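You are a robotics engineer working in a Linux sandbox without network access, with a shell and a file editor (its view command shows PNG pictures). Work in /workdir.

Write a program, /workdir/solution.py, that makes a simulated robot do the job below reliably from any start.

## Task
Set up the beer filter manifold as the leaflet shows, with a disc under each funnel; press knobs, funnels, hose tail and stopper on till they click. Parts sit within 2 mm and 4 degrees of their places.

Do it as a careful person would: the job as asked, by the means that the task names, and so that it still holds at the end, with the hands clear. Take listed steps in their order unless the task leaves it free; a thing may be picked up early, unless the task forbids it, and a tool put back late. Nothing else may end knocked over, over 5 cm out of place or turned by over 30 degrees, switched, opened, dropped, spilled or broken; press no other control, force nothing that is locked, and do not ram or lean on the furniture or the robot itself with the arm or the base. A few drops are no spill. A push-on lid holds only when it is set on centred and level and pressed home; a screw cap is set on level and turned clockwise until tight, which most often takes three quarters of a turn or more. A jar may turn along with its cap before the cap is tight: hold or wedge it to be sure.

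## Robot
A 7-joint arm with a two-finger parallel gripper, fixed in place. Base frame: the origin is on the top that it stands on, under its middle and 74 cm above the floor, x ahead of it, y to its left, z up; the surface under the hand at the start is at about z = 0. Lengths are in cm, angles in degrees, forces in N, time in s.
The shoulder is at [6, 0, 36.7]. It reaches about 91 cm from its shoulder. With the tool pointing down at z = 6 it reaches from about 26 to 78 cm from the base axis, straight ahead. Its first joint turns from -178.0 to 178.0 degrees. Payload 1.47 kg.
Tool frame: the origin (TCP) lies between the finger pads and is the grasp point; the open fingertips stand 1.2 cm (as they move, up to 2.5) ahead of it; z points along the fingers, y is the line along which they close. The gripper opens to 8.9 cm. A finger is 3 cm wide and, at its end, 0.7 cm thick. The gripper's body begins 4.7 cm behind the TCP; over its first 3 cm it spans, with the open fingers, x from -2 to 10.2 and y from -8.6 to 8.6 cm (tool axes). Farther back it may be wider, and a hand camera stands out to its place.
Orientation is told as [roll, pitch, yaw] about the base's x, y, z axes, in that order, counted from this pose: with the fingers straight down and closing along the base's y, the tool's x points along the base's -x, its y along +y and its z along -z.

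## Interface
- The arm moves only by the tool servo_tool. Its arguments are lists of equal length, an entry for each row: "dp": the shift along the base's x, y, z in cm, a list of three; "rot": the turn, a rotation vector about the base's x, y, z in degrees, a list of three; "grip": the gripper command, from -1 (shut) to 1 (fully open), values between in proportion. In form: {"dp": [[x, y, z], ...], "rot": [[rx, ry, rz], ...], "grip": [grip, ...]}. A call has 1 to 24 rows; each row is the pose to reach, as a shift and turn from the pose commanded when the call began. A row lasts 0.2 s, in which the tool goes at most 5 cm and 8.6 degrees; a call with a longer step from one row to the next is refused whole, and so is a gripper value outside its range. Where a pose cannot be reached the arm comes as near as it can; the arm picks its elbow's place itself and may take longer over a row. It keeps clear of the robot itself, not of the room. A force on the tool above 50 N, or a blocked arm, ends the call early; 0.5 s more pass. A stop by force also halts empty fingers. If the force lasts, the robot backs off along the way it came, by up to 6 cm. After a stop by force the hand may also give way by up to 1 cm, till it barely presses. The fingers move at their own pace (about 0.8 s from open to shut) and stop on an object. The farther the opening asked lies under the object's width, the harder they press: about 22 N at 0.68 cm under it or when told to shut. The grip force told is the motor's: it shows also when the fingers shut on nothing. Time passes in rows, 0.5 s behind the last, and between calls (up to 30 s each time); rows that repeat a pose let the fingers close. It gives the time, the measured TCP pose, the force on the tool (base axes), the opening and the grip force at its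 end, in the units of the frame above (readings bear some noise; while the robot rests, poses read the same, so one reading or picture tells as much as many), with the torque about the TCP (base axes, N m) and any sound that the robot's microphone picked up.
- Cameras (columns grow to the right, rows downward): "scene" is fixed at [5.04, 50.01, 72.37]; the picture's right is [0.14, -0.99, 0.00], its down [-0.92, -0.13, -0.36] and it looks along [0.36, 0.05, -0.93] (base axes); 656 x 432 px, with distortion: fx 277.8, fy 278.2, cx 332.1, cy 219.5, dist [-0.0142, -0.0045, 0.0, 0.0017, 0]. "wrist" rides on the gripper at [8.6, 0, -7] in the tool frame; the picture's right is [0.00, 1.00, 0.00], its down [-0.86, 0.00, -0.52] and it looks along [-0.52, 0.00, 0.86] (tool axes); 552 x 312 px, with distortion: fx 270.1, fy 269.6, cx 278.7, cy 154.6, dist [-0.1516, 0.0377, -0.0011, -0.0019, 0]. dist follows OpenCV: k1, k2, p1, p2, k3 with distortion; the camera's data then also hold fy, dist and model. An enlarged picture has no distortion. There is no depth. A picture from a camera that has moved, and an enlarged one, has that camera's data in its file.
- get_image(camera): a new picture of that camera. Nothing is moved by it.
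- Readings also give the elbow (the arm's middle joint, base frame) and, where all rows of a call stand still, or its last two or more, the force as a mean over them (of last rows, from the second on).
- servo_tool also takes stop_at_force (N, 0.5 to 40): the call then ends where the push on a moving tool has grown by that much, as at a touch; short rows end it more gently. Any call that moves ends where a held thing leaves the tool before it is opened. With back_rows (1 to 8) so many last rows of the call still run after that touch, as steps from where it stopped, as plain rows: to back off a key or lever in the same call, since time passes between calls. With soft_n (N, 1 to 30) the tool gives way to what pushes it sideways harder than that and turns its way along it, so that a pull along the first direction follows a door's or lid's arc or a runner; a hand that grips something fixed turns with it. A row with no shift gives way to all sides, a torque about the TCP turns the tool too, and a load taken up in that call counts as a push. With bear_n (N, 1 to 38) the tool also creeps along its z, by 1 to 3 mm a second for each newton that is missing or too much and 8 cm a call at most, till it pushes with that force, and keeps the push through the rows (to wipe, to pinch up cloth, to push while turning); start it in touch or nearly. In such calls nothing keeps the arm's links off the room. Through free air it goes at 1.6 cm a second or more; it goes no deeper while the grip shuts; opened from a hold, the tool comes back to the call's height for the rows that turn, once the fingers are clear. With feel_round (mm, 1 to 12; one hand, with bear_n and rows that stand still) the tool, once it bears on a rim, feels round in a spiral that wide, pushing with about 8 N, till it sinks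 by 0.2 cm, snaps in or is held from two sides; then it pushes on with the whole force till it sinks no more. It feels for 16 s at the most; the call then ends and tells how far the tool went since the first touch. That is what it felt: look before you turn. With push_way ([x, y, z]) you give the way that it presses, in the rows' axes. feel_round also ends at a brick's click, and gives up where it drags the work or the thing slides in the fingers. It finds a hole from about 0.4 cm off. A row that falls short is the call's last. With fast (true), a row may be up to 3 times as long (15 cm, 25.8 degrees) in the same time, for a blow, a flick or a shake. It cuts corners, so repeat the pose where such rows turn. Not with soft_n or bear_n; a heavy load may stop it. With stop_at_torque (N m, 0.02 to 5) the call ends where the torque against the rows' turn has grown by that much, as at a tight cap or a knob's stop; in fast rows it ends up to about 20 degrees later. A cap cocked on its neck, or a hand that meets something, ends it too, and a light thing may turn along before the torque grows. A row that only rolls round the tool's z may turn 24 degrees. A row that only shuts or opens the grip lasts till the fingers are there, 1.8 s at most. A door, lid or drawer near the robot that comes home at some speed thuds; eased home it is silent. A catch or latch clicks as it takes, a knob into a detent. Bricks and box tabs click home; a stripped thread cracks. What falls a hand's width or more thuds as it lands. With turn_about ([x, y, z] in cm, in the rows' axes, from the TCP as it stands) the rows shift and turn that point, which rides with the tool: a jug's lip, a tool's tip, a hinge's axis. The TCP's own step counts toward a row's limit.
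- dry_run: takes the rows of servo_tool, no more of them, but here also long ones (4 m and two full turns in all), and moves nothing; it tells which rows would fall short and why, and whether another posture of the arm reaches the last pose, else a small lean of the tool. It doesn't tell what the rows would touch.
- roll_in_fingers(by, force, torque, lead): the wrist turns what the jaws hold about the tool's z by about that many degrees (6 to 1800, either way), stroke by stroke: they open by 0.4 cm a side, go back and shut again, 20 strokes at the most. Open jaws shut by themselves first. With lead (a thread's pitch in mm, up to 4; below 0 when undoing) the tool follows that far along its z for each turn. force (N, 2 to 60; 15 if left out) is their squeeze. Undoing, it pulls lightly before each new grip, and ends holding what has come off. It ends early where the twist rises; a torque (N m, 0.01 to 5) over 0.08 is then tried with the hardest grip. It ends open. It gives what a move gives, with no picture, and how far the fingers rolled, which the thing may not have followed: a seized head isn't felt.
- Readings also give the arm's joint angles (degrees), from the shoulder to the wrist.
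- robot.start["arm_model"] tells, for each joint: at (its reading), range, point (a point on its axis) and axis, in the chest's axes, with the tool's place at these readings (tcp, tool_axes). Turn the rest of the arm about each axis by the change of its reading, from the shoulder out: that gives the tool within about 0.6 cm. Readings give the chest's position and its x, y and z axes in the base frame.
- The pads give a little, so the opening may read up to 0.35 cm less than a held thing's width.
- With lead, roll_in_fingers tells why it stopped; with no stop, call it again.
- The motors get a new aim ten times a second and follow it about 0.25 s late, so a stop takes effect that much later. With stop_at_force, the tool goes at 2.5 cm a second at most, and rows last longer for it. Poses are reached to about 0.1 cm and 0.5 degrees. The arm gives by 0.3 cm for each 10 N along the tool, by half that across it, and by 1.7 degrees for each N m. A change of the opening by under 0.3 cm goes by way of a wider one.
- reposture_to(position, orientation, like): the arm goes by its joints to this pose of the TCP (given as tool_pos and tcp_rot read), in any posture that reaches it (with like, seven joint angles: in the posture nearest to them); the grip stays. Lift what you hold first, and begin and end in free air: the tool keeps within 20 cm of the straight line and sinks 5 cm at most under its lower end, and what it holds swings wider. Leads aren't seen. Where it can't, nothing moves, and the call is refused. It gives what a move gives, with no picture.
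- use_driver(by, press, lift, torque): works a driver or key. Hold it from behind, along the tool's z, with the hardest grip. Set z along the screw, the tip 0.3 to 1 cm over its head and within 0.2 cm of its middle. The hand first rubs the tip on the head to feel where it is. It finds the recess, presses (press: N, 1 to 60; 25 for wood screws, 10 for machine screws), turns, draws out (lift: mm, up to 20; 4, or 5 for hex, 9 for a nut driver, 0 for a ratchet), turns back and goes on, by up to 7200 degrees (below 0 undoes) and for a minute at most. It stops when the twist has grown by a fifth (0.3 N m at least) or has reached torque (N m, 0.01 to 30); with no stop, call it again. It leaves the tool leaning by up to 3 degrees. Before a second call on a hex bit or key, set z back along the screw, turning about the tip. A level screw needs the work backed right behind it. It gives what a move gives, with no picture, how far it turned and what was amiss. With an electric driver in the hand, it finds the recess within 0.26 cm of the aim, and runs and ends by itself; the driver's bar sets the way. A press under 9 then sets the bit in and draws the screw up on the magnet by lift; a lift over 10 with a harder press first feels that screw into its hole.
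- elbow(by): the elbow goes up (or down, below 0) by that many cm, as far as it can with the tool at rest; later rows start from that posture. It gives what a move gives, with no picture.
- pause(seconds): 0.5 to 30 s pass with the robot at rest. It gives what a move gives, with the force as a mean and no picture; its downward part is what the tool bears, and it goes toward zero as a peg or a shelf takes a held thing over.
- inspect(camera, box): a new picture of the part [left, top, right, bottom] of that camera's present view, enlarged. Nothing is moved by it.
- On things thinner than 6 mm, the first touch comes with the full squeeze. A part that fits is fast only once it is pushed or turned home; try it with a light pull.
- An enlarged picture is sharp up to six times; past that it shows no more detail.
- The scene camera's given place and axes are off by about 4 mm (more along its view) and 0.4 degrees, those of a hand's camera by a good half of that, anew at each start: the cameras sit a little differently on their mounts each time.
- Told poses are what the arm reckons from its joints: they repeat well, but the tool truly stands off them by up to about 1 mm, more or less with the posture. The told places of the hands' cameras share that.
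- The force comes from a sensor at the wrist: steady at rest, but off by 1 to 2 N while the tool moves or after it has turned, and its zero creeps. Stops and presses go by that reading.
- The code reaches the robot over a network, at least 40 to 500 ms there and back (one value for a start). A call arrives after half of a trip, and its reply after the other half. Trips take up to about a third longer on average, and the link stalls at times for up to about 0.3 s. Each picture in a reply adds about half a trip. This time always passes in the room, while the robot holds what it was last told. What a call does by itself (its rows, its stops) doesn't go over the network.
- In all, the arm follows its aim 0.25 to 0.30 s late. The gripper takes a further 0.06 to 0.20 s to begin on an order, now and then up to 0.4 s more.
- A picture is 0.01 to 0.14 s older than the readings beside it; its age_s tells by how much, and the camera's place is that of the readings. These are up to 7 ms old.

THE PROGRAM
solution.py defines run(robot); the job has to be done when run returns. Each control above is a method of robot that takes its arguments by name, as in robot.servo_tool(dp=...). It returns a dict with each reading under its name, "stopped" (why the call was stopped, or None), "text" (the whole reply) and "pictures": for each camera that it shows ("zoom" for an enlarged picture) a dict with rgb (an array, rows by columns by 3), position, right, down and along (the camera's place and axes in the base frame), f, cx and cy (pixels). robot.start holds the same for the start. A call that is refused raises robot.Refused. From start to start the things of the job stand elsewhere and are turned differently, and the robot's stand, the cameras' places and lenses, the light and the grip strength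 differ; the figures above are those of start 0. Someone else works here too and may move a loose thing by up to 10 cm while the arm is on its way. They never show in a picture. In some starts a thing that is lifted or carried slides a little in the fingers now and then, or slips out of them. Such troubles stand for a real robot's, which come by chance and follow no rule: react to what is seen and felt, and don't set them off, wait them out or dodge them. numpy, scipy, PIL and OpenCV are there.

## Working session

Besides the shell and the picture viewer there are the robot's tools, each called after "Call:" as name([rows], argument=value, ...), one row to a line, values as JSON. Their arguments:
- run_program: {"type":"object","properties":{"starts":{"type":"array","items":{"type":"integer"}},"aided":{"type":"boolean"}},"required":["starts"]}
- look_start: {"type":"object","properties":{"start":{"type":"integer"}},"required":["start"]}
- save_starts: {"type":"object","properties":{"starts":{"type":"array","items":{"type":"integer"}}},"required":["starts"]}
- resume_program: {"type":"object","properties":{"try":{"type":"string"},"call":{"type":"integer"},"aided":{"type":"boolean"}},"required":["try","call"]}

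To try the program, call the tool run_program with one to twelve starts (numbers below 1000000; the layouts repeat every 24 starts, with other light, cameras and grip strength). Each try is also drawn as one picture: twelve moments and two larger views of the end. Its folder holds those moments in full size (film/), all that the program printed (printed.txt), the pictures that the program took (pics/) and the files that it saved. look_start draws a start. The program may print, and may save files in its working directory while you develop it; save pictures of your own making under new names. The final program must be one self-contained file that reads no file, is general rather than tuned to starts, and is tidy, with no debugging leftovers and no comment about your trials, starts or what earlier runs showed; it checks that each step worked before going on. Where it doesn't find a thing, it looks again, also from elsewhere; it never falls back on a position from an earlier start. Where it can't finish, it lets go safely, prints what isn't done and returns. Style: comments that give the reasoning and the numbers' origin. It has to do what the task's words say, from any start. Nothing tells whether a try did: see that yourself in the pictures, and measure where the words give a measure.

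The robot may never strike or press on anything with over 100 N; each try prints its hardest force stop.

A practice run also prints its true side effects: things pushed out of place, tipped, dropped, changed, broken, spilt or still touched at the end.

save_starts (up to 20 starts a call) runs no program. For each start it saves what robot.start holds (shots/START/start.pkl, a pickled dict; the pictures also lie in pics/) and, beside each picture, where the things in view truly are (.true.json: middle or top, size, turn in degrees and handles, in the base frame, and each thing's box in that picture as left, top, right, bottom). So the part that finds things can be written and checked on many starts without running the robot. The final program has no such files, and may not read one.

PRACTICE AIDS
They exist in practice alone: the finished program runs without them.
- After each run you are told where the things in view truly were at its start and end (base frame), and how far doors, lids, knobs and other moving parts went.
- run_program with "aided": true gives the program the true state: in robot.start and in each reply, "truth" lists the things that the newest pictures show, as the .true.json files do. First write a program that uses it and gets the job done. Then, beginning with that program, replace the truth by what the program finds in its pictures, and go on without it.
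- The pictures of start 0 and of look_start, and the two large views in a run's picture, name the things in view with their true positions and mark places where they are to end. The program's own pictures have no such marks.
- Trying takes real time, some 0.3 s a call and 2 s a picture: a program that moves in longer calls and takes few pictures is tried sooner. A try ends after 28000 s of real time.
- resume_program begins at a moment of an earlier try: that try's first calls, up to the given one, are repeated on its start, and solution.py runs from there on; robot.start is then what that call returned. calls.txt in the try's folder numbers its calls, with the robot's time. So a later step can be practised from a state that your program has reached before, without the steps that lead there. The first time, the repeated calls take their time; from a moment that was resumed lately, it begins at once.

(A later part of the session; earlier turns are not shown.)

```bash
cd /workdir && cat src/e_arm.py src/f_plan.py
```

```text
class Setback(Exception):
    """A step did not work; the job may go on from a fresh look."""


class Refusal(Setback):
    """The robot would not make a move."""


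class Dropped(Setback):
    """The held part has left the fingers."""


DOWN = np.diag([-1.0, 1.0, -1.0])  # the tool's axes at roll, pitch and yaw 0
WIDEST = 8.88


def hand(place, heading, lean=0.0):
    """A tool pose with the camera toward the heading and the fingers leaning that way from straight down."""
    return Pose(place, turn([0, 0, heading - 180]) @ DOWN @ turn([0, lean, 0]))


def fingertip(gap):
    """How far the fingertips stand ahead of the TCP: they swing on links 5.5 cm long."""
    return np.sqrt(5.5 ** 2 - (gap / 2 - 0.85) ** 2) - 3.0


def touching(point, lean, gap):
    """A tool pose with the fingertips on the point: flat, or with their lower corner if they lean."""
    axes = hand(point, 0, lean).axes
    return Pose(point - axes @ [-1.4 * np.sign(lean), 0, fingertip(gap)], axes)


def hand_balls(gap):
    """Balls (x, y, z, radius) in the tool frame that enclose the hand at this opening."""
    tip, y = fingertip(gap), gap / 2
    finger = ([(x, y + 0.35, tip - 0.33, 0.35) for x in (-1.3, -0.65, 0, 0.65, 1.3)]
              + [(x, y + 0.7, tip - back, 0.7) for x in (-1, 0, 1) for back in (1.35, 2.4, 3.5)]
              + [(0, y + out, tip - back, 1.6) for out, back in ((1.5, 4.9), (2.6, 6.0), (3.7, 7.2), (3.2, 8.6))])
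    half = finger + [(0, 1, -6.9, 2.3), (0, 3.2, -7, 2.4), (0, 2.5, -10, 3.5), (0, 2, -14, 4.1)]
    middle = ([(9.3, 0, -8.2, 2.6), (6, 0, -11, 1.6), (-4, 0, -9.2, 2.4), (-4, 0, -11.5, 2.4)]  # the camera, and the box on the back
              + [(0, 0, z, 5.2) for z in (-18, -22, -26)])
    return np.array(half + [(x, -side, z, r) for x, side, z, r in half] + middle)


def finger_screens(tool, gap):
    """The fingers as things that hide parts of a picture."""
    tip = fingertip(gap)
    fingers = [box(tool, (-1.7, low, tip - 7), (1.7, low + 1.8, tip + 0.1), 0) for low in (gap / 2 - 0.05, -gap / 2 - 1.75)]
    links = [box(tool, (-1.7, low, tip - 9), (1.7, low + 5, tip - 3.9), 0) for low in (gap / 2, -gap / 2 - 5)]
    return [(block, block.pose) for block in fingers + links]


class Kinematics:
    """The arm's joints as robot.start tells them."""

    def __init__(self, start):
        model, chest = start["arm_model"], np.array(start["chest position"])
        self.at, self.axes, self.points = np.array(model["at"]), unit(model["axis"]), np.array(model["point"]) + chest
        self.tool = Pose(np.array(model["tcp"]) + chest, Rotation.from_matrix(np.array(model["tool_axes"]).T).as_matrix())
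        # A few degrees are kept from each stop; below 30 the elbow is all but straight.
        self.limits = np.array(model["range"]) + [5.0, -5.0]
        self.limits[3] = 30, self.limits[3, 1] + 2

    def forward(self, joints):
        """For rows of joint angles: the tool's places and axes, and the joints' points and axes."""
        axes, shift, points, ways = np.tile(np.eye(3), (len(joints), 1, 1)), np.zeros((len(joints), 3)), [], []
        for j, (way, point) in enumerate(zip(self.axes, self.points)):
            points.append(axes @ point + shift)
            ways.append(axes @ way)
            axes = axes @ turn(np.outer(joints[:, j] - self.at[j], way))
            shift = points[-1] - axes @ point
        return axes @ self.tool.place + shift, axes @ self.tool.axes, np.stack(points, 1), np.stack(ways, 1)

    def poses(self, joints):
        return [Pose(*both) for both in zip(*self.forward(joints)[:2])]

    def solve(self, poses, seeds=None):
        """Joint angles for each pose, with the elbow up or else near the seeds, and whether they reach it."""
        places, axes = np.array([p.place for p in poses]), np.array([p.axes for p in poses])
        if seeds is None:
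            wrists = places - 24 * axes[:, :, 2] - SHOULDER
            base = bearing(wrists.T)
            heading = np.array([bearing(turn(swing(a[:, 2], -UP)) @ a[:, 0]) for a in axes])
            seeds = np.outer(np.ones(len(poses)), [0, 10, 0, 120, 0, 50, 0])
            seeds[:, 0], seeds[:, 6] = base, wrap(base - heading)
        joints = np.array(np.broadcast_to(seeds, (len(poses), 7)), float)
        rest = joints.copy()
        for step in range(45):
            now, now_axes, points, ways = self.forward(joints)
            # A radian of turn counts like 20 cm, about the hand's length.
            error = np.c_[places - now, 20 * np.radians(turn_vector(axes @ now_axes.transpose(0, 2, 1)))]
            rates = np.concatenate([np.cross(ways, now[:, None] - points), 20 * ways], 2)
            inverse = rates @ np.linalg.inv(rates.transpose(0, 2, 1) @ rates + (9 if step < 15 else 0.5) * np.eye(6))
            wish = np.clip(joints, *(self.limits + [6, -6]).T) - joints
            wish[:, 2] += 0.5 * (rest - joints)[:, 2]
            wish = np.radians(wish) * (step < 35)
            change = wish + np.einsum("nji,ni->nj", inverse, error - np.einsum("nji,nj->ni", rates, wish))
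            change = np.degrees(change) / np.maximum(np.abs(change).max(1, keepdims=True) / 0.3, 1)
            joints = np.clip(joints + change, *self.limits.T)
        return joints, np.linalg.norm(error, axis=1) < 0.1

    def link_balls(self, joints):
        """Balls along the forearm, from the elbow to the wrist."""
        points = self.forward(joints)[2]
        centres = np.stack([points[:, 3] + (points[:, 5] - points[:, 3]) * t for t in np.linspace(0, 1, 6)], 1)
        return np.concatenate([centres, np.full(centres.shape[:2] + (1,), 7.5)], 2)


def through(corners, step):
    """Poses that lead from the first corner straight through the others, at most that many cm and 6 degrees apart."""
    poses = []
    for a, b in zip(corners, corners[1:]):
        shift, spin = b.place - a.place, turn_vector(b.axes @ a.axes.T)
        count = int(np.ceil(max(np.linalg.norm(shift) / step, np.linalg.norm(spin) / 6) - 1e-6))
        poses += [Pose(a.place + shift * t, turn(spin * t) @ a.axes) for t in np.linspace(0, 1, count + 1)[1:]]
    return poses


class Arm:
    """The robot's controls, with the pose last commanded, the latest readings and the sounds heard."""

    def __init__(self, robot):
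        self.robot, self.kinematics, self.rig, self.sounds = robot, Kinematics(robot.start), Rig(), []
        self.grip, self.load, self.is_still = 1.0, None, True
        self.note(robot.start)
        self.aim, self.lens = self.tool, robot.start["pictures"]["wrist"]
        self.mount = self.tool.inverse() @ Pose(self.lens["position"], np.array([self.lens[k] for k in ("right", "down", "along")]).T)

    def note(self, reading):
        if "tool_pos" in reading:
            self.tool = Pose(reading["tool_pos"], Rotation.from_euler("xyz", reading["tcp_rot"], degrees=True).as_matrix() @ DOWN)
            self.joints, self.force = np.array(reading["joint angles"]), np.array(reading["contact_force"])
            self.gap = reading["finger_gap"]
        self.sounds += re.findall(r"snap|pop", " ".join(re.findall(r"heard:.*", reading["text"])))
        return reading

    def run(self, control, aim, **arguments):
        """Make a call that should end with the tool commanded to the aim; True if it ran to its end."""
        try:
            stopped = self.note(getattr(self.robot, control)(**arguments))["stopped"]
        except self.robot.Refused as refusal:
            raise Refusal(f"a move was refused: {refusal}") from refusal
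        self.is_still = control != "reposture_to"  # the arm is still settling when that call returns
        if stopped and "on the row's line" in stopped:
            way = aim.place - self.aim.place
            share = np.clip((self.tool.place - self.aim.place) @ way / max(way @ way, 1e-9), 0, 1)
            self.aim = self.aim.turned(share * turn_vector(aim.axes @ self.aim.axes.T), self.aim.place).shifted(share * way)
        else:
            self.aim = self.tool if stopped or "bear_n" in arguments else aim
        if self.load and self.gap < 0.7:  # no part is that thin
            self.load = None
            raise Dropped("it slipped out of the fingers")
        return not stopped

    def rows(self, poses, **options):
        for first in range(0, len(poses), 24):
            batch = poses[first:first + 24]
            if not self.run("servo_tool", batch[-1], **self.offsets(batch), **options):
                return False
        return True

    def offsets(self, poses):
        return dict(dp=[(p.place - self.aim.place).tolist() for p in poses], grip=[self.grip] * len(poses),
                    rot=[turn_vector(p.axes @ self.aim.axes.T).tolist() for p in poses])

    def line(self, goal, step=2.0, **options):
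        """Go straight to the goal, by that many cm a row; True if nothing stopped the tool."""
        return self.rows(through([self.aim, goal], step), **options)

    def shift(self, by, step=2.0, **options):
        return self.line(self.aim.shifted(by), step, **options)

    def trim(self, goal, within=0.04):
        """Work off what the motors leave between the told pose and a goal close by."""
        for _ in range(3):
            miss, twist = goal.place - self.tool.place, turn_vector(goal.axes @ self.tool.axes.T)
            if np.linalg.norm(miss) < within and np.linalg.norm(twist) < 0.5:
                break
            self.line(self.aim.turned(twist, self.aim.place).shifted(miss), 0.5)

    def can_reach(self, goal):
        poses = through([self.aim, goal], 4) or [goal]
        return "fall short" not in self.note(self.robot.dry_run(**self.offsets(poses)))["text"]

    def feel_round(self, force):
        """Bear down with that force and feel, in a spiral 4 mm wide, for the way in."""
        self.rows([self.aim] * 3, bear_n=force, feel_round=4, push_way=[0, 0, -1])

    def lowest(self):
        """The height of the hand's lowest point."""
        balls = placed(hand_balls(self.gap), [self.tool])[0]
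        return (balls[:, 2] - balls[:, 3]).min()

    def has_clicked(self):
        """Was the last sound that of a part going home, and not that of one coming off?"""
        return self.sounds[-1:] == ["snap"]

    def open_to(self, gap):
        self.grip = float(np.clip(2 * gap / WIDEST - 1, -1, 1))
        self.rows([self.aim])

    def by_joints(self, joints, pose):
        # Yaw first, so that roll and pitch come out right for a level hand too.
        yaw = bearing((pose.axes @ DOWN)[:, 0])
        rest = turn(-yaw * UP) @ pose.axes @ DOWN
        angles = [bearing([rest[1, 1], -rest[1, 2]]), bearing([rest[0, 0], -rest[2, 0]]), yaw]
        return self.run("reposture_to", pose, position=pose.place.tolist(), orientation=np.array(angles).tolist(), like=joints.tolist())

    def held(self):
        """The pose of the part in the fingers."""
        return self.tool @ self.load.tool.inverse()

    def load_pieces(self):
        return [(self.load.kind.shape, self.held())] if self.load else []

    def camera(self, tool=None):
        return (tool or self.tool) @ self.mount @ self.rig.error

    def enlarged(self, corners):
        if not self.is_still:
            self.run("pause", self.aim, seconds=0.5)
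        picture = self.note(self.robot.inspect(camera="wrist", box=[int(c) for c in corners]))["pictures"]["zoom"]
        # Taking the camera's pose from the tool's keeps pictures and moves in one frame.
        return View(picture, self.tool @ self.mount, self.rig, finger_screens(self.tool, self.gap))

    def close_view(self, points, room):
        """An enlarged picture of the points, with that much room (cm) round each."""
        lens, size = self.lens, np.array(self.lens["rgb"].shape[1::-1])
        around = (np.reshape(points, (-1, 1, 3)) + room * np.vstack([np.eye(3), -np.eye(3)])).reshape(-1, 3)
        seen = self.camera().local(around)
        seen = np.c_[np.clip(seen[:, :2] / np.maximum(seen[:, 2:], 1), -1.3, 1.3), np.ones(len(seen))]
        matrix = np.array([[lens["f"], 0, lens["cx"]], [0, lens["fy"], lens["cy"]], [0, 0, 1]])
        pixels = cv2.projectPoints(seen, np.zeros(3), np.zeros(3), matrix, np.array(lens["dist"], float))[0][:, 0]
        # The picture keeps the camera's proportions, and is sharp up to six times.
        half = size / 2 * np.clip((np.ptp(pixels, axis=0) / size).max(), 1 / 5, 1)
        middle = np.clip((pixels.min(0) + pixels.max(0)) / 2, half, size - half)
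        return self.enlarged([*(middle - half), *(middle + half)])
TABLE = box(Pose(), (-200, -200, -10), (200, 200, 0), 0)
CLUTTER = box(Pose(), (-200, -200, -10), (200, 200, 5), 0)  # ways keep above this, in case a part has been moved
TOUCH = 4.0  # N: the force reading is off by up to 2 while the tool moves
ROOM = 1.3  # how much wider than a part the fingers open for it
LEANS = [0] + [sign * lean for lean in (6, 13, 25, 40, 55, 70, 90, 115, 135) for sign in (1, -1)]
JOINT_STEPS = np.array([2, 2, 2, 2, 4, 4, 6.0])  # degrees by which each joint moves the hand some 2 cm
LOOK_BACK = 10.0  # from this far behind a grasp, the part shows in the middle of the picture
HOVER = 3.0  # a carried part arrives this high over its seat's rim, as it may have slid down in the fingers


class Grasp:
    """A way to hold a part: the tool's pose in the part's frame, the width between the pads, and its worth."""

    def __init__(self, kind, tool, width, worth=0.0):
        self.kind, self.tool, self.width, self.worth = kind, tool, width, worth

    def balls(self):
        """The held part, in the tool's frame."""
        return placed(self.kind.balls(), [self.tool.inverse()])[0]


def working_hand(width):
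    """The hand both shut on that width and opened for it."""
    return np.vstack([hand_balls(width), hand_balls(width + ROOM)])


def spun(pose, degrees):
    """The same place and axis, turned about that axis by so much from where its y is level."""
    return Pose(pose.place, turn(UP * bearing(pose.axis)) @ turn([0, angle(pose.axis, UP), 0]) @ turn(UP * degrees))


def room(tools, balls, blocks):
    """The least gap that the balls keep from the blocks, at each of the tool's poses."""
    return clearances(placed(balls, tools), blocks).min(1)


def grasps(kind, lean, ends):
    """The grasps with the fingers at this lean to the part's axis that fit at both ends of a trip.

    An end is the part's pose there, the blocks that are there whichever way the hand is turned, and the gap to keep.
    """
    axes, depths = hand((0, 0, 0), 0, lean).axes, np.arange(-0.5, 1.6, 0.05)
    for (rank, (width, low, high)), x in itertools.product(enumerate(kind.grips), (0, -0.6, 0.6, -1.1, 1.1, -1.3, 1.3) if lean else [0]):
        # The middle of the gripped stretch comes at x on the pad (3 cm wide), and at some depth from the tip.
        along = np.linspace(low - high, high - low, 21) / 2
        cover = np.minimum(1.5 - np.abs(x + along * axes[2, 0]), depths[:, None] - along * axes[2, 2])
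        firmness = np.clip(cover / 0.5, 0, 1).mean(1) * (high - low)
        tools = [Pose(UP * (low + high) / 2 - axes @ [x, 0, fingertip(width) - depth], axes) for depth in depths]
        spare = room(tools, hand_balls(width + 0.8), drums(Pose(), kind.bulk, 0.1))
        for pose, blocks, gap in ends:
            sides = [room([frame @ tool for tool in tools], working_hand(width), blocks) for frame in (spun(pose, 0), spun(pose, 180))]
            spare = np.minimum(spare, np.maximum(*sides) - gap)
        # Pad that is left beyond the stretch keeps hold of a part that slides.
        reserve = depths + (high - low) / 2 * abs(axes[2, 2])
        worth = np.sqrt(firmness) + 0.3 * np.minimum(spare, 0.3) + 0.2 * np.minimum(reserve, 1.6)
        worth[(spare < 0) | (firmness < min(0.25, (high - low) ** 2 / 6))] = -np.inf
        # A part that is held askew or at the pad's edge turns more easily when it is pressed.
        doubt = 1.2 * rank + 0.2 * abs(x) + (0.25 + 0.007 * abs(lean) if lean else 0)
        if np.isfinite(worth.max()):
            yield Grasp(kind, tools[worth.argmax()], width, worth.max() - doubt)


def backed(tool, distance):
    """The tool drawn back from a grasp, between its own way and straight up, with the part between the fingers' planes."""
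    return tool.shifted(distance * unit(UP - tool.axes[:, 1] * tool.axes[2, 1] - tool.axis))


def outward(tool):
    """The level direction in which the open fingers come off a part, toward the camera's side."""
    return level(bearing(tool.axes[:, 1]) + 90)


def comes_free(kind, pose, slide, blocks):
    """Can the part be slid that way and then lifted, without getting deeper into any block than it is?"""
    shifts = [slide * share for share in (0, 0.3, 0.6, 1)] + [slide + up * UP for up in (0.7, 1.5, 3, 4.5, 6)]
    gaps = clearances(placed(kind.balls(), [pose.shifted(shift) for shift in shifts]), blocks)
    return (gaps.min(0) > np.minimum(gaps[0], 0) - 0.25).all()


def is_near(a, b):
    return np.linalg.norm(a.place - b.place) < 2 and np.trace(a.axes.T @ b.axes) > 2.8  # turned by under 26 degrees


class Stance:
    """A pose to work at, the pose and joints with which the arm arrives for it, the room round the hand, and its worth."""

    def __init__(self, tool, arrival, joints, gap, worth):
        self.tool, self.arrival, self.joints, self.gap, self.worth = tool, arrival, joints, gap, worth
        self.slide = np.zeros(3)  # how the hand draws a part out from under something before it lifts it


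class Trip:
    """How a part gets to a goal: the grasp, and the stances in which it is taken and left."""

    def __init__(self, thing, goal, grasp, pick, place):
        self.thing, self.goal, self.grasp, self.pick, self.place = thing, goal, grasp, pick, place
        self.worth, self.station = grasp.worth + pick.worth + place.worth, None


class Planner:
    """Chooses poses and ways that the arm reaches and that keep clear of the blocks."""

    def __init__(self, arm):
        self.arm, self.kinematics, self.failed = arm, arm.kinematics, []

    def forearm_room(self, joints, blocks):
        return clearances(self.kinematics.link_balls(joints), [block for block in blocks if block not in ROBOT_STAND] + [TABLE]).min(1)

    def best(self, ways, balls, blocks, least, merits=0.0):
        """Of the ways (each a list of tool poses, from the work to where the arm arrives), the best stance, if any."""
        if not ways:
            return None
        gaps = room([pose for way in ways for pose in way], balls, blocks).reshape(len(ways), -1).min(1)
        worth = 0.5 * np.minimum(gaps, 1) + 0.08 * np.minimum(gaps, 4) + merits
        worth -= [sum(is_near(way[0], tool) or is_near(way[-1], tool) for tool in self.failed) for way in ways]
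        chosen = np.flatnonzero(gaps > least)
        if not len(chosen):
            return None
        joints, reached = self.kinematics.solve([ways[i][-1] for i in chosen])
        deepest, also = self.kinematics.solve([ways[i][0] for i in chosen], joints)
        low, high = self.kinematics.limits.T
        play = np.minimum(np.minimum(joints, deepest) - low, high - np.maximum(joints, deepest)).min(1)
        worth = worth[chosen] + 0.02 * np.minimum(play, 15) - np.abs(joints - self.arm.joints).sum(1) / 2500 - np.abs(joints[:, 2]) / 300
        worth[~reached | ~also | (self.forearm_room(deepest, blocks) < 0.5) | (np.abs(deepest - joints).max(1) > 40)] = -np.inf
        i = worth.argmax()
        way = ways[chosen[i]]
        return Stance(way[0], way[-1], joints[i], gaps[chosen[i]], worth[i]) if np.isfinite(worth[i]) else None

    def stance(self, pose, grasp, blocks, taking=False, slide=0.0):
        """The best turn of the hand round the part's axis, to bring the part to that pose or to take it from there."""
        kind, balls = grasp.kind, working_hand(grasp.width)
        tools = [spun(pose, a) @ grasp.tool for a in range(0, 360, 10)]
        tools = [tool for tool, gap in zip(tools, room(tools, balls, [TABLE]))
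                 if gap > 0.1 and tool.axis[2] < 0.05 and abs(tool.axes[2, 1]) < 0.36]
        if tools:
            tools = [tool for tool, gap in zip(tools, room(tools, balls, blocks))
                     if gap > 0 and (not slide or comes_free(kind, pose, slide * outward(tool), blocks))]
        ways, merits, screens = [], [], screens_near(blocks, pose.place) if taking and tools else []
        for tool in tools:
            out = tool.shifted(slide * outward(tool))
            arrival = backed(out, LOOK_BACK) if taking else out.shifted(UP * (kind.entry + HOVER))
            ways.append([tool, tool.shifted(slide / 2 * outward(tool))] + [out.shifted(UP * up) for up in (0, 1.5, 3.5, 6)]
                        + [backed(out, far) for far in (2, 4.5, 7)] + [arrival])
            is_hidden = is_screened(kind.middle(pose)[None] + 0.4 * UP, self.arm.camera(backed(out, 4)).place, screens)[0]
            merits.append(-0.5 * (angle(tool.axis, -UP) / 60) ** 1.5 - 1.5 * abs(tool.axes[2, 1]) - 0.5 * is_hidden)
        stance = self.best(ways, balls, blocks, 0.0, np.array(merits))
        if stance:
            stance.slide = slide * outward(stance.tool)
        return stance

    def trip(self, thing, goal, seat_blocks, blocks, slide=0.0):
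        """The best trip that brings the part to the goal, or None."""
        if not slide and not comes_free(thing.kind, thing.pose, np.zeros(3), blocks):
            return None
        # A disc on the table is so thin that the fingertips have to come closer to it.
        ends, best = [(thing.pose, [TABLE], 0.12 if thing.kind is DISC else 0.2), (goal, seat_blocks + [TABLE], 0.1)], None
        if apart(thing.middle, goal.place) < 3:
            ends.append((thing.pose, seat_blocks + [TABLE], 0.02))
        for lean in LEANS:
            for grasp in grasps(thing.kind, lean, ends):
                # No two stances are worth more than 2 together.
                pick = (best is None or grasp.worth + 2 > best.worth) and self.stance(thing.pose, grasp, blocks + seat_blocks, True, slide)
                place = pick and self.stance(goal, grasp, blocks)
                if place and (best is None or grasp.worth + pick.worth + place.worth > best.worth):
                    best = Trip(thing, goal, grasp, pick, place)
            if best and lean <= 0 and angle(thing.pose.axis, goal.axis) < 5 and min(best.pick.gap, best.place.gap) > 0.3:
                break
        return best

    def viewpoint(self, point, distance, heading, blocks, lean=15):
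        """A stance from which the point shows above the fingers, as near that heading and lean as may be."""
        ways, merits, lines = [], [], []
        for swerve, slant, far in itertools.product(range(-180, 180, 20), {lean, 5, 30}, (distance, distance + 8)):
            tool = hand((0, 0, 0), heading + swerve, slant)
            camera = self.arm.camera(tool)
            sight = far * camera.axes @ unit([0, -0.2, 1])
            ways.append([tool.shifted(point - sight - camera.place)])
            merits.append(-abs(swerve) / 100 - abs(slant - lean) / 50 - (far - distance) / 20)
            lines.append(np.c_[point - np.outer(np.linspace(0.3, 1, 15), sight), np.ones(15)])
        hidden = clearances(np.array(lines), blocks).min(1) < 0
        return self.best(ways, self.swept(), blocks + [TABLE], 2.0, np.array(merits) - 3 * hidden)

    def swept(self):
        balls = hand_balls(max(self.arm.gap, 0))
        return np.vstack([balls, self.arm.load.balls()]) if self.arm.load else balls

    def spare_room(self, poses, ends, blocks):
        """By how much the hand and its load keep more than 3 cm from the blocks, at each pose of a way between two ends."""
        gaps, places = room([*ends, *poses], self.swept(), blocks + [CLUTTER]), np.array([pose.place for pose in poses])
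        # Close to either end there is only as much room as the end itself has.
        wanted = np.min([gap - 0.3 + 0.25 * np.linalg.norm(places - end.place, axis=1) for end, gap in zip(ends, gaps)], axis=0)
        return gaps[2:] - np.minimum(wanted, 3)

    def room_along(self, corners, blocks):
        """The room to spare on a way that runs straight, in joint angles, from corner to corner."""
        joints = np.vstack([np.linspace(a, b, int((np.abs(b - a) / JOINT_STEPS).max()) + 2) for a, b in zip(corners, corners[1:])])
        poses, forearm = self.kinematics.poses(joints), self.forearm_room(joints, blocks)
        return min(self.spare_room(poses, (poses[0], poses[-1]), blocks).min(), forearm.min() - min(1, forearm[0], forearm[-1]) + 0.3)

    def way(self, goal, joints, blocks):
        """Joint angles of the corners of the lowest clear way from here to the goal."""
        start, best = self.arm.joints, (-np.inf, None)
        for height in (0, 13, 18, 24, 31, 38, 45):
            for inward in (False, True):
                ends = [Pose([*end.place[:2], max(end.place[2], height)], end.axes) for end in (self.arm.tool, goal)]
                if inward:
                    radii = [apart(end.place, SHOULDER) for end in ends]
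                    ends = [end.shifted(level(bearing(end.place - SHOULDER)) * (np.clip(r, 36, 46) - r)) for end, r in zip(ends, radii)]
                tops = self.kinematics.solve(ends, np.array([start, joints]))[0]  # as near as the arm comes will do
                corners = [start, *[top for top, end in zip(tops, (start, joints)) if np.abs(top - end).max() > 2], joints]
                spare = self.room_along(corners, blocks)
                if spare >= 0:
                    return corners
                best = max(best, (spare, corners), key=lambda pair: pair[0])
        if best[0] < -1.5:
            # From a little higher up, or to another goal, there may be one.
            self.failed.append(goal)
            self.arm.shift(6 * UP, 1.0, stop_at_force=TOUCH)
            raise Setback("there is no clear way")
        return best[1]

    def travel(self, goal, joints, blocks):
        corners = self.way(goal, joints, blocks)
        # In short pieces, so that the arm's own way between them keeps to the one that was checked.
        steps = np.vstack([np.linspace(a, b, int((np.abs(b - a) / JOINT_STEPS).max() / 22) + 2)[1:] for a, b in zip(corners, corners[1:])])
        for step, pose in zip(steps, self.kinematics.poses(steps)[:-1] + [goal]):
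            try:
                arrived = self.arm.by_joints(step, pose)
            except Refusal:
                # It found no way past itself. On the same way in rows, it picks its elbow's place anew.
                arrived = self.arm.rows(self.kinematics.poses(np.linspace(self.arm.joints, step, 72))[1:-1] + [pose])
            if not arrived:
                self.failed.append(goal)
                raise Setback("the arm was stopped on its way")

    def carry(self, lane, goal, joints, blocks):
        """Bring the load to the goal above the lane's points, slowly and as low as is clear. False if that can't be done.

        A part that slips out then lands close by, and gently.
        """
        arm = self.arm
        length = np.cumsum([0, *np.linalg.norm(np.diff(lane, axis=0), axis=1)])
        shares = np.linspace(0, 1, int(max(length[-1] / 1.9, abs(joints - arm.joints)[3:].max() / 5)) + 2)
        points = np.array([np.interp(shares * length[-1], length, column) for column in lane.T]).T
        # The hand is turned as on the joints' straight way, so that the wrist stays within its stops.
        seeds = arm.joints + np.outer(shares, joints - arm.joints)
        places, axes = self.kinematics.forward(seeds)[:2]
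        swerves = wrap(bearing((points - SHOULDER).T) - bearing((places - SHOULDER).T))
        flat, heights = [Pose(*both) for both in zip(points, turn(np.outer(swerves, UP)) @ axes)], np.arange(7.0, 45)
        clear = self.spare_room([pose.shifted(z * UP) for pose in flat for z in heights], (arm.aim, goal), blocks).reshape(len(flat), -1) >= 0
        needed = [arm.aim.place[2], *heights[clear.argmax(1)][1:-1], goal.place[2]]
        # It climbs and sinks no more steeply than 2 in 1, except over the ends.
        climbs = (needed - 2 * np.abs(shares - shares[:, None]) * max(length[-1], len(shares) / 2)).max(1)
        poses = [pose.shifted(z * UP) for pose, z in zip(flat, climbs)]
        seeds[:, 0] += swerves
        postures, reached = self.kinematics.solve(poses, seeds)
        # In rows the arm picks its elbow's place itself, so the forearm needs room to spare.
        if not (clear.any(1) & reached).all() or self.forearm_room(postures, blocks).min() < 2 or np.abs(np.diff(postures, axis=0)).max() > 25:
            return False
        return arm.rows(through([arm.aim, *poses], 2.0)) and arm.line(goal)
```

```bash
cd /workdir && cat src/g_bench.py; cat dev/hooks.py
```

```text
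UNEXPLORED = box(Pose(), (-200, -200, 0), (200, 200, 31), 0)  # nothing on the table is taller than the leaflet


def ground_room(spots, blocks):
    """How far each spot on the table, and the air above it, is from the blocks."""
    return room([Pose(spot) for spot in spots], np.array([[0, 0, z, 0] for z in (1, 4, 8, 16)], float), blocks)


class Bench:
    """What is known of the table and the things on it, and the looks that keep it up to date."""

    def __init__(self, arm, planner):
        self.arm, self.planner, self.stations, self.manifold = arm, planner, manifold_stations(), None
        self.fixtures, self.loose, self.doubted, self.table, self.is_calibrated = [UNEXPLORED], [], [], None, False

    def blocks(self, *but):
        blocks = ROBOT_STAND + POST + self.fixtures + [block for thing in self.loose if thing not in but for block in thing.blocks()]
        if self.manifold is not None:
            blocks += manifold_frame_blocks(self.manifold)
            blocks += [block for station in self.stations if station not in but for block in station.blocks(self.manifold)]
        return blocks

    def pieces(self):
        return [piece for station in self.stations for piece in station.pieces(Pose())]

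    def missing(self, kind):
        """How many parts of the kind are neither on the manifold nor known to be on the table."""
        wanted = sum(taken is kind for station in self.stations for taken, _ in station.takes[station.filled:])
        return wanted - sum(thing.kind is kind for thing in self.loose)

    def go(self, pose, joints):
        if not (self.arm.load and self.planner.carry(self.lane(self.arm.aim.place, pose.place), pose, joints, self.blocks())):
            self.planner.travel(pose, joints, self.blocks())

    def lane(self, start, end):
        """Points on the table from start to end, where a part that slipped out would be easiest to get back."""
        spots = np.array([(x, y, 0.0) for x, y in grid(range(-9, 73, 3), range(-66, 67, 3)) if 24 < apart((x, y), SHOULDER) < 68])
        spots = np.vstack([start * [1, 1, 0], end * [1, 1, 0], spots])
        stand, manifold, anything = (ground_room(spots, blocks) for blocks in (ROBOT_STAND, manifold_frame_blocks(self.manifold), self.blocks()))
        # What rolls off the table or under the robot's plate is lost, and what rolls under the pipe nearly so.
        lost = np.maximum(np.minimum(-self.table.distance(spots), stand), 0)
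        risk = 1 + 40 * np.exp(-lost / 5) + 12 * np.exp(-manifold / 4) + 4 * np.exp(-anything / 3)
        lengths = cdist(spots, spots) + 1e-3
        # Longer steps are a last resort, for ends beyond the grid.
        costs = lengths * (risk + risk[:, None]) * np.where(lengths < 7, 1, lengths)
        before, chosen = dijkstra(costs, indices=1, return_predecessors=True)[1], [0]
        while chosen[-1] != 1:
            chosen.append(before[chosen[-1]])
        return spots[chosen]

    def views_of(self, point, span, distance, headings, lean=15):
        """Pictures of the point and that much (cm) round it, from as near those headings as may be."""
        views = []
        for heading in headings:
            stance = self.planner.viewpoint(point, distance, heading, self.blocks(), lean)
            if stance is None:
                raise Setback("there is nowhere to look from")
            self.go(stance.arrival, stance.joints)
            views.append(self.arm.close_view(point, span))
        return views

    def sweep(self):
        """Pictures of all the table within reach, from an arc round the robot."""
        views, size = [], np.tile(self.arm.lens["rgb"].shape[1::-1], 2)
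        for i, heading in enumerate(np.arange(-108, 109, 18) * (1 if self.arm.joints[0] < 0 else -1)):
            tool = hand(SHOULDER + 40 * level(heading) + 45 * UP, heading + 90, 18)
            self.go(tool, self.arm.kinematics.solve([tool])[0][0])
            self.fixtures, self.loose = [UNEXPLORED], []
            # The picture's wide side lies along the reach. Its inner half needs only every other stop.
            views += [self.arm.enlarged(size * [left, 0.045, left + 0.507, 0.552]) for left in (0.428, 0.138)[:2 - i % 2]]
        return views

    def survey(self):
        """Find everything afresh."""
        chart = Chart(self.sweep())
        balance(self.arm.rig, chart.views)
        table = find_table(chart)
        leaflet = find_leaflet(chart, table)
        manifold, score = fit(chart.views, self.pieces(), find_manifold(chart), (1, 1, FIXED), (FIXED, FIXED, 2), 0.8)
        if leaflet is None or score < LIKELY:
            raise Setback("the leaflet or the manifold did not show")
        if not self.is_calibrated:
            manifold = calibrate(self.arm.rig, chart.views, self.pieces(), manifold)
        self.manifold, self.table, self.fixtures = manifold, table, leaflet_blocks(leaflet)
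        self.fixtures += find_racks(chart, self.blocks())
        self.add_parts(chart)
        if not self.is_calibrated:
            # Close views from all sides tell the camera's mounting, which the fine work rests on.
            middle, outward = manifold.place + 8 * UP, bearing(manifold.place - SHOULDER)
            views = self.views_of(middle, 7, 16, outward + np.array([0, 90, -90, 180]), lean=0)
            views += self.views_of(middle, 9, 18, outward + np.array([90, -90]), lean=30)
            self.manifold = calibrate(self.arm.rig, views + chart.views, self.pieces(), manifold)
            self.is_calibrated = True

    def add_parts(self, chart, near=None):
        # Those that are easiest to tell come first, and rule out their places for the others.
        for kind in (FUNNEL, LID, DISC, KNOB, TAIL, HEAD, STOPPER):
            if self.missing(kind) > 0:
                for thing in find_parts(chart, kind, self.missing(kind), self.table, self.blocks(), near, self.doubted):
                    self.loose.append(grounded(thing, thing.middle + 40 * UP, 0.6))
                    self.fixtures += self.loose[-1].stand()

    def look_round(self, point):
        """Bring the loose parts near the point up to date."""
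        spot = np.array([point[0], point[1], 2.0])
        views = self.views_of(spot, 15, 38, bearing(spot - SHOULDER) + np.array([70, 0, -70]))
        for thing in [thing for thing in self.loose if apart(thing.middle, spot) < 12]:
            seen = refine(views, thing, self.blocks(thing), 0.5)
            if seen.score < SURE or not seen.is_like(thing, 0.7):
                self.loose.remove(thing)
        self.add_parts(Chart(views), spot)

    def look_under(self):
        """Look aslant under the pipe and under the robot's plate, where a small part may have rolled."""
        side = bearing(self.manifold.axes[:, 1])
        looks = [(self.manifold.apply([x, 0, 1]), side + back) for back in (0, 180) for x in (-13, -4.7, 4.7, 13)]
        looks += [(np.array([x, y, 1.0]), heading) for x, y, heading in ((13, -6, 0), (13, 6, 0), (12, 18, 30), (3, 20, 90), (-8, 20, 80))]
        views = []
        for point, heading in looks:
            with contextlib.suppress(Setback):
                views += self.views_of(point, 8, 26, [heading], lean=-25)
        self.add_parts(Chart(views))

    def close_look(self, thing):
        """The part as it shows from here, or None if it isn't where it was."""
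        view, blocks = self.arm.close_view(thing.middle, thing.kind.shape.bound + 1.2), self.blocks(thing)
        screens = screens_near(blocks, thing.middle)
        if not thing.shows_in(view, screens):
            return thing
        guesses = [thing, scan(view.reduced(thing.middle, 12), thing.kind, thing.pose, 1.5, screens)]
        seen = max((refine([view], guess, blocks) for guess in guesses), key=lambda other: other.score)
        return grounded(seen, view.camera.place, 0.35) if seen.score > LIKELY else None

    def locate(self, station, view):
        """Correct the manifold's place by what the view shows of the station; False if it isn't there."""
        held, about = self.arm.load_pieces(), station.seat(Pose()).place
        pose, score = max((fit([view], station.pieces(Pose()), self.manifold, (0.5, 0.5, FIXED), [FIXED] * 3, reach, about, held)
                           for reach in (0.3, 0.9)), key=lambda pair: pair[1])
        if score > LIKELY:
            self.manifold = pose
        return score > LIKELY

    def is_unmoved(self, station):
        """Does the manifold round the station still show where it was measured?"""
        view = self.arm.close_view(station.seat(self.manifold).place, 12)
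        pieces = [piece for other in self.stations if apart(other.spot, station.spot) < 12 for piece in other.pieces(self.manifold)]
        return match([view], pieces, self.arm.load_pieces()) > 0.25

    def on_station(self, station, layer, views):
        """The station's part of that layer as the views show it, in its seat or on its rim, and whether it is seated."""
        kind, seat = station.takes[layer][0], station.seat(self.manifold, layer)
        screens, middle = station.pieces(self.manifold)[:layer + 1] + self.arm.load_pieces(), kind.middle(seat)
        # It may be in, on top of the rim, or caught on one side. The seat's own rings would mislead a fit from one start.
        caught = [seat.shifted(UP * kind.entry / 2).turned(6 * level(a), middle) for a in range(0, 360, 60)]
        coarse = views[0].reduced(middle, 20)
        guesses = sorted((scan(coarse, kind, pose, 1.5, screens) for pose in [seat, seat.shifted(UP * kind.entry), *caught]),
                         key=lambda guess: -guess.score)
        fits = [fit(views, [(kind.shape, Pose())], pose, [0.5] * 3, [5] * 3, 0.25, kind.shape.middle, screens)
                for pose in [seat] + [guess.pose for guess in guesses[:4]]]
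        things = [Thing(kind, pose, score * max(colour_match(view, kind, pose) for view in views)) for pose, score in fits]

        def is_seated(thing):
            # Caught on one side, a part tilts by 5 degrees or more. Its size tells its height only roughly,
            # so its place is read off at the seat's height.
            spot = views[0].at_height(views[0].pixels(thing.middle), middle[2])
            return thing.score > LIKELY and thing.tilt < 2.5 and abs(thing.middle[2] - middle[2]) < kind.entry / 2 and apart(spot, middle) < 0.35

        best = max(things, key=lambda thing: thing.score + 0.06 * is_seated(thing))
        return best, is_seated(best)

    def is_ready(self, station, view):
        """Does the view show a socket's next seat free, and the part that it is on in its place?"""
        layer = station.filled
        return station.fitting is not SOCKET or (self.on_station(station, layer, [view])[0].score < SURE
                                                 and (layer == 0 or self.on_station(station, layer - 1, [view])[1]))

    def inspect(self, station, layer):
        """Go and look at the station's part of that layer from two sides, aslant, so that a tilt shows."""
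        kind, seat = station.takes[layer][0], station.seat(self.manifold, layer)
        headings = bearing(self.arm.tool.axes[:, 1]) + np.array([90, 180])
        views = self.views_of(kind.middle(seat), kind.shape.bound + 1.5, 19 + kind.shape.height / 2, headings, lean=-10)
        return self.on_station(station, layer, views)

    def clear_ground(self, near, *but):
        """The spot within easy reach, and well in from the table's edge, that has most room round it."""
        spots = np.array([SHOULDER + r * level(a) for r in range(38, 58, 4) for a in range(-100, 101, 4)])
        spots = spots[self.table.distance(spots) < -13]
        return spots[np.argmax(np.minimum(ground_room(spots, self.blocks(*but)), 13) - 0.02 * np.linalg.norm(spots - near, axis=1))]


# ---------------------------------------------------------------- development hooks (not part of the final file)
import time as _time, traceback as _tb, pickle as _pk, os as _os
_log = open("log.txt", "w"); _T0 = _time.time(); _S = {"t": 0, "n": 0}; _print = print
def LOG(*a):
    _log.write("[%4.0f %4.0fs #%d] " % (_time.time() - _T0, _S["t"], _S["n"]) + " ".join(str(np.round(x, 2).tolist()) if isinstance(x, (np.ndarray, float, np.floating)) else str(x) for x in a) + "\n"); _log.flush()
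def print(*a):
    LOG("PRINT", *a); _print(*a)
def _wrap(cls, name):
    def deco(f):
        old = getattr(cls, name)
        setattr(cls, name, lambda self, *a, **k: f(old, self, *a, **k))
    return deco
_VIEWS = []
def _mark(view, pieces, name, screens=()):
    im = np.ascontiguousarray(np.clip(view.picture["rgb"][..., ::-1] * 1.3, 0, 255).astype(np.uint8))
    for p in Outline(view, pieces, screens).pixels: cv2.circle(im, tuple((p * 16).astype(int).tolist()), 14, (0, 255, 0), -1, cv2.LINE_AA, 4)
    cv2.imwrite("m%03d_%s.jpg" % (_S["n"], name.replace(" ", "")), im)
@_wrap(Arm, "note")
def _(old, self, r):
    _S["t"] = r.get("t", _S["t"]); _S["n"] += _S.get("on", 0); _S["on"] = 1
    heard = re.findall(r"heard:.*", r["text"])
    if heard and heard != ["heard: snap"]: LOG("   ", heard)
    if r.get("stopped") and "as much as was asked" not in r["stopped"]: LOG("    STOPPED", r["stopped"], r.get("tool_pos"), r.get("contact_force"), r.get("finger_gap"))
    if "would fall short" in r["text"]: LOG("    DRY", r["text"][:400])
    _S["truth"] = r.get("truth") or _S.get("truth")
    return old(self, r)
@_wrap(Arm, "enlarged")
def _(old, self, c):
    v = old(self, c); _VIEWS[:] = [v]; return v
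@_wrap(Bench, "survey")
def _(old, self):
    LOG("survey"); old(self)
    LOG("  manifold", self.manifold.place, bearing(self.manifold.axes[:, 0]), "rig", self.arm.rig.error.place, turn_vector(self.arm.rig.error.axes), "racks", len(self.fixtures))
    LOG("  found", " ".join("%s%s:%.2f%s" % (t.kind.name[-4:], t.pose.place.round(1).tolist(), t.score, "t%d" % t.tilt if t.tilt > 3 else "") for t in self.loose))
@_wrap(Bench, "look_round")
def _(old, self, p):
    before = list(self.loose); old(self, p)
    LOG("look_round", p, "gone", [(t.kind.name, t.middle.round(1).tolist()) for t in before if t not in self.loose], "new", [(t.kind.name, t.middle.round(1).tolist(), round(t.tilt), round(t.score, 2)) for t in self.loose if t not in before])
@_wrap(Bench, "close_look")
def _(old, self, t):
    r = old(self, t)
    LOG("  look", *(["none"] if r is None else [r.score, "d", r.middle - t.middle, "tilt", r.tilt, "low", r.kind.lowest(r.pose), "along%", _S["along"]]))
    _mark(_VIEWS[0], [(t.kind.shape, (r or t).pose)], "look" + t.kind.name[-4:]); return r
@_wrap(Bench, "locate")
def _(old, self, st, v):
    a = self.manifold; r = old(self, st, v); held = [(self.arm.load.kind.shape, self.arm.held())] if self.arm.load else []
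    LOG("  seat", r, match([v], st.pieces(self.manifold), held), "d", (self.manifold.place - a.place)[:2]); _mark(v, st.pieces(self.manifold), "seat", held); return r
@_wrap(Job, "plan")
def _(old, self, t):
    r = old(self, t); g = r.grasp; tip = g.tool.apply([0, 0, fingertip(g.width)])
    LOG("PLAN", t.kind.name, t.pose.place, "t%d" % t.tilt, "->", r.station.name if r.station else r.goal.place, "a%.0f w%.1f" % (angle(g.tool.axis, -UP) * np.sign(g.tool.axis[0]), g.width), "tip", tip[[0, 2]], "gaps", r.pick.gap, r.place.gap); return r
@_wrap(Job, "take")
def _(old, self, trip):
    e = self.arm.tool.place - trip.pick.tool.place; old(self, trip); LOG("  took err", e, "gap", self.arm.gap, "F", self.arm.force)
@_wrap(Job, "measure_load")
def _(old, self):
    k, a = self.arm.load.kind, self.arm.held(); old(self); b = self.arm.held(); ax = self.arm.tool.axes
    LOG("  load", match([_VIEWS[0].reduced(a.place, 40)], [(k.shape, b)]), "d", (k.middle(b) - k.middle(a)) @ ax, "turn", swing(a.axis, b.axis) @ ax); _mark(_VIEWS[0], [(k.shape, b)], "load" + k.name[-4:])
@_wrap(Job, "insert")
def _(old, self, seat, *a, **k):
    r = old(self, seat, *a, **k); LOG("  insert", r, (self.arm.held().place - seat.place) @ self.arm.tool.axes, "F", self.arm.force @ self.arm.tool.axes, self.arm.sounds); return r
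@_wrap(Job, "press")
def _(old, self, *a):
    r = old(self, *a); LOG("  PRESSED", self.arm.sounds); return r
@_wrap(Bench, "on_station")
def _(old, self, st, layer, views):
    t, ok = old(self, st, layer, views); kind, mid, v = t.kind, t.kind.middle(st.seat(self.manifold, layer)), views[0]
    what = "check" if _tb.extract_stack()[-3].name != "is_ready" else "free" if layer == st.filled else "below"
    LOG("  " + what, kind.name, ok, t.score, "dz", t.middle[2] - mid[2], "off", apart(v.at_height(v.pixels(t.middle), mid[2]), mid), "tilt", t.tilt, "views", len(views))
    if what != "free": _mark(v, [(kind.shape, t.pose)], what + kind.name[-4:], st.pieces(self.manifold)[:layer + 1])
    return t, ok
@_wrap(Job, "square_up")
def _(old, self, *a):
    r = old(self, *a); LOG("  SQUARED"); return r
@_wrap(Arm, "feel_round")
def _(old, self, f):
    a = self.held().place; old(self, f); LOG("  FEEL", (self.held().place - a) @ self.tool.axes)
@_wrap(Arm, "run")
def _(old, self, control, *a, **k):
    t = self.tool; r = old(self, control, *a, **k)
    if control == "pause" and np.linalg.norm(t.place - self.tool.place) > 0.3: LOG("    settled", self.tool.place - t.place)
    return r
@_wrap(Bench, "is_unmoved")
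def _(old, self, st):
    r = old(self, st); pieces = [p for o in self.stations if apart(o.spot, st.spot) < 12 for p in o.pieces(self.manifold)]; held = self.arm.load_pieces()
    off = [match(_VIEWS, [(s, p.shifted(d * level(a))) for s, p in pieces], held) for d in (0.3, 1, 3) for a in (0, 90, 180, 270)]
    LOG("  unmoved", r, match(_VIEWS, pieces, held), "if moved", np.array(off).reshape(3, 4).max(1)); return r
@_wrap(Planner, "carry")
def _(old, self, lane, goal, joints, blocks):
    t, n = _S["t"], _S["n"]; r = old(self, lane, goal, joints, blocks)
    LOG("  carry", r, "len", np.linalg.norm(np.diff(lane, axis=0), axis=1).sum(), "of", apart(lane[0], lane[-1]), "s", _S["t"] - t, "calls", _S["n"] - n, "dj", np.abs(self.arm.joints - joints).max()); return r
_grounded = grounded
def grounded(thing, eye, within):
    r = _grounded(thing, eye, within); ray = thing.middle - eye; _S["along"] = 100 * ((thing.middle - r.middle) @ ray) / (ray @ ray); return r
def _consts():
    g = globals(); c = {n: v for n, v in g.items() if isinstance(v, (Kind, Shape, Block)) or (isinstance(v, type) and v.__module__ == __name__)}
    c.update({"shape" + k.name: k.shape for k in KINDS}); c.update({"stand%d" % i: b for i, b in enumerate(ROBOT_STAND)}); return c
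def _dump(job):
    ids = {id(v): n for n, v in _consts().items()}; ids[id(job.arm.robot)] = "robot"
    class P(_pk.Pickler):
        def persistent_id(self, o): return ids.get(id(o))
        def reducer_override(self, o): return (object.__new__, (type(o),), o.__dict__) if type(o).__module__ == __name__ and not isinstance(o, type) else NotImplemented
    with open("state%03d.pkl" % _S["n"], "wb") as f: P(f).dump(job)
def _restore(robot, path):
    c = _consts(); c["robot"] = robot
    class U(_pk.Unpickler):
        def persistent_load(self, n): return c[n]
    job = U(open(path, "rb")).load(); _S["n"], _S["on"] = int(path[-7:-4]), 0; job.arm.note(robot.start); return job
@_wrap(Job, "step")
def _(old, self, *a):
    _dump(self); return old(self, *a)
_run = run
def run(robot):
    if "wrist" not in robot.start["pictures"]: robot.start["pictures"]["wrist"] = robot.get_image(camera="wrist")["pictures"]["wrist"]
    try: globals().get("experiment", _run)(robot)
    except Exception: LOG(_tb.format_exc()); raise
    LOG("END")
```

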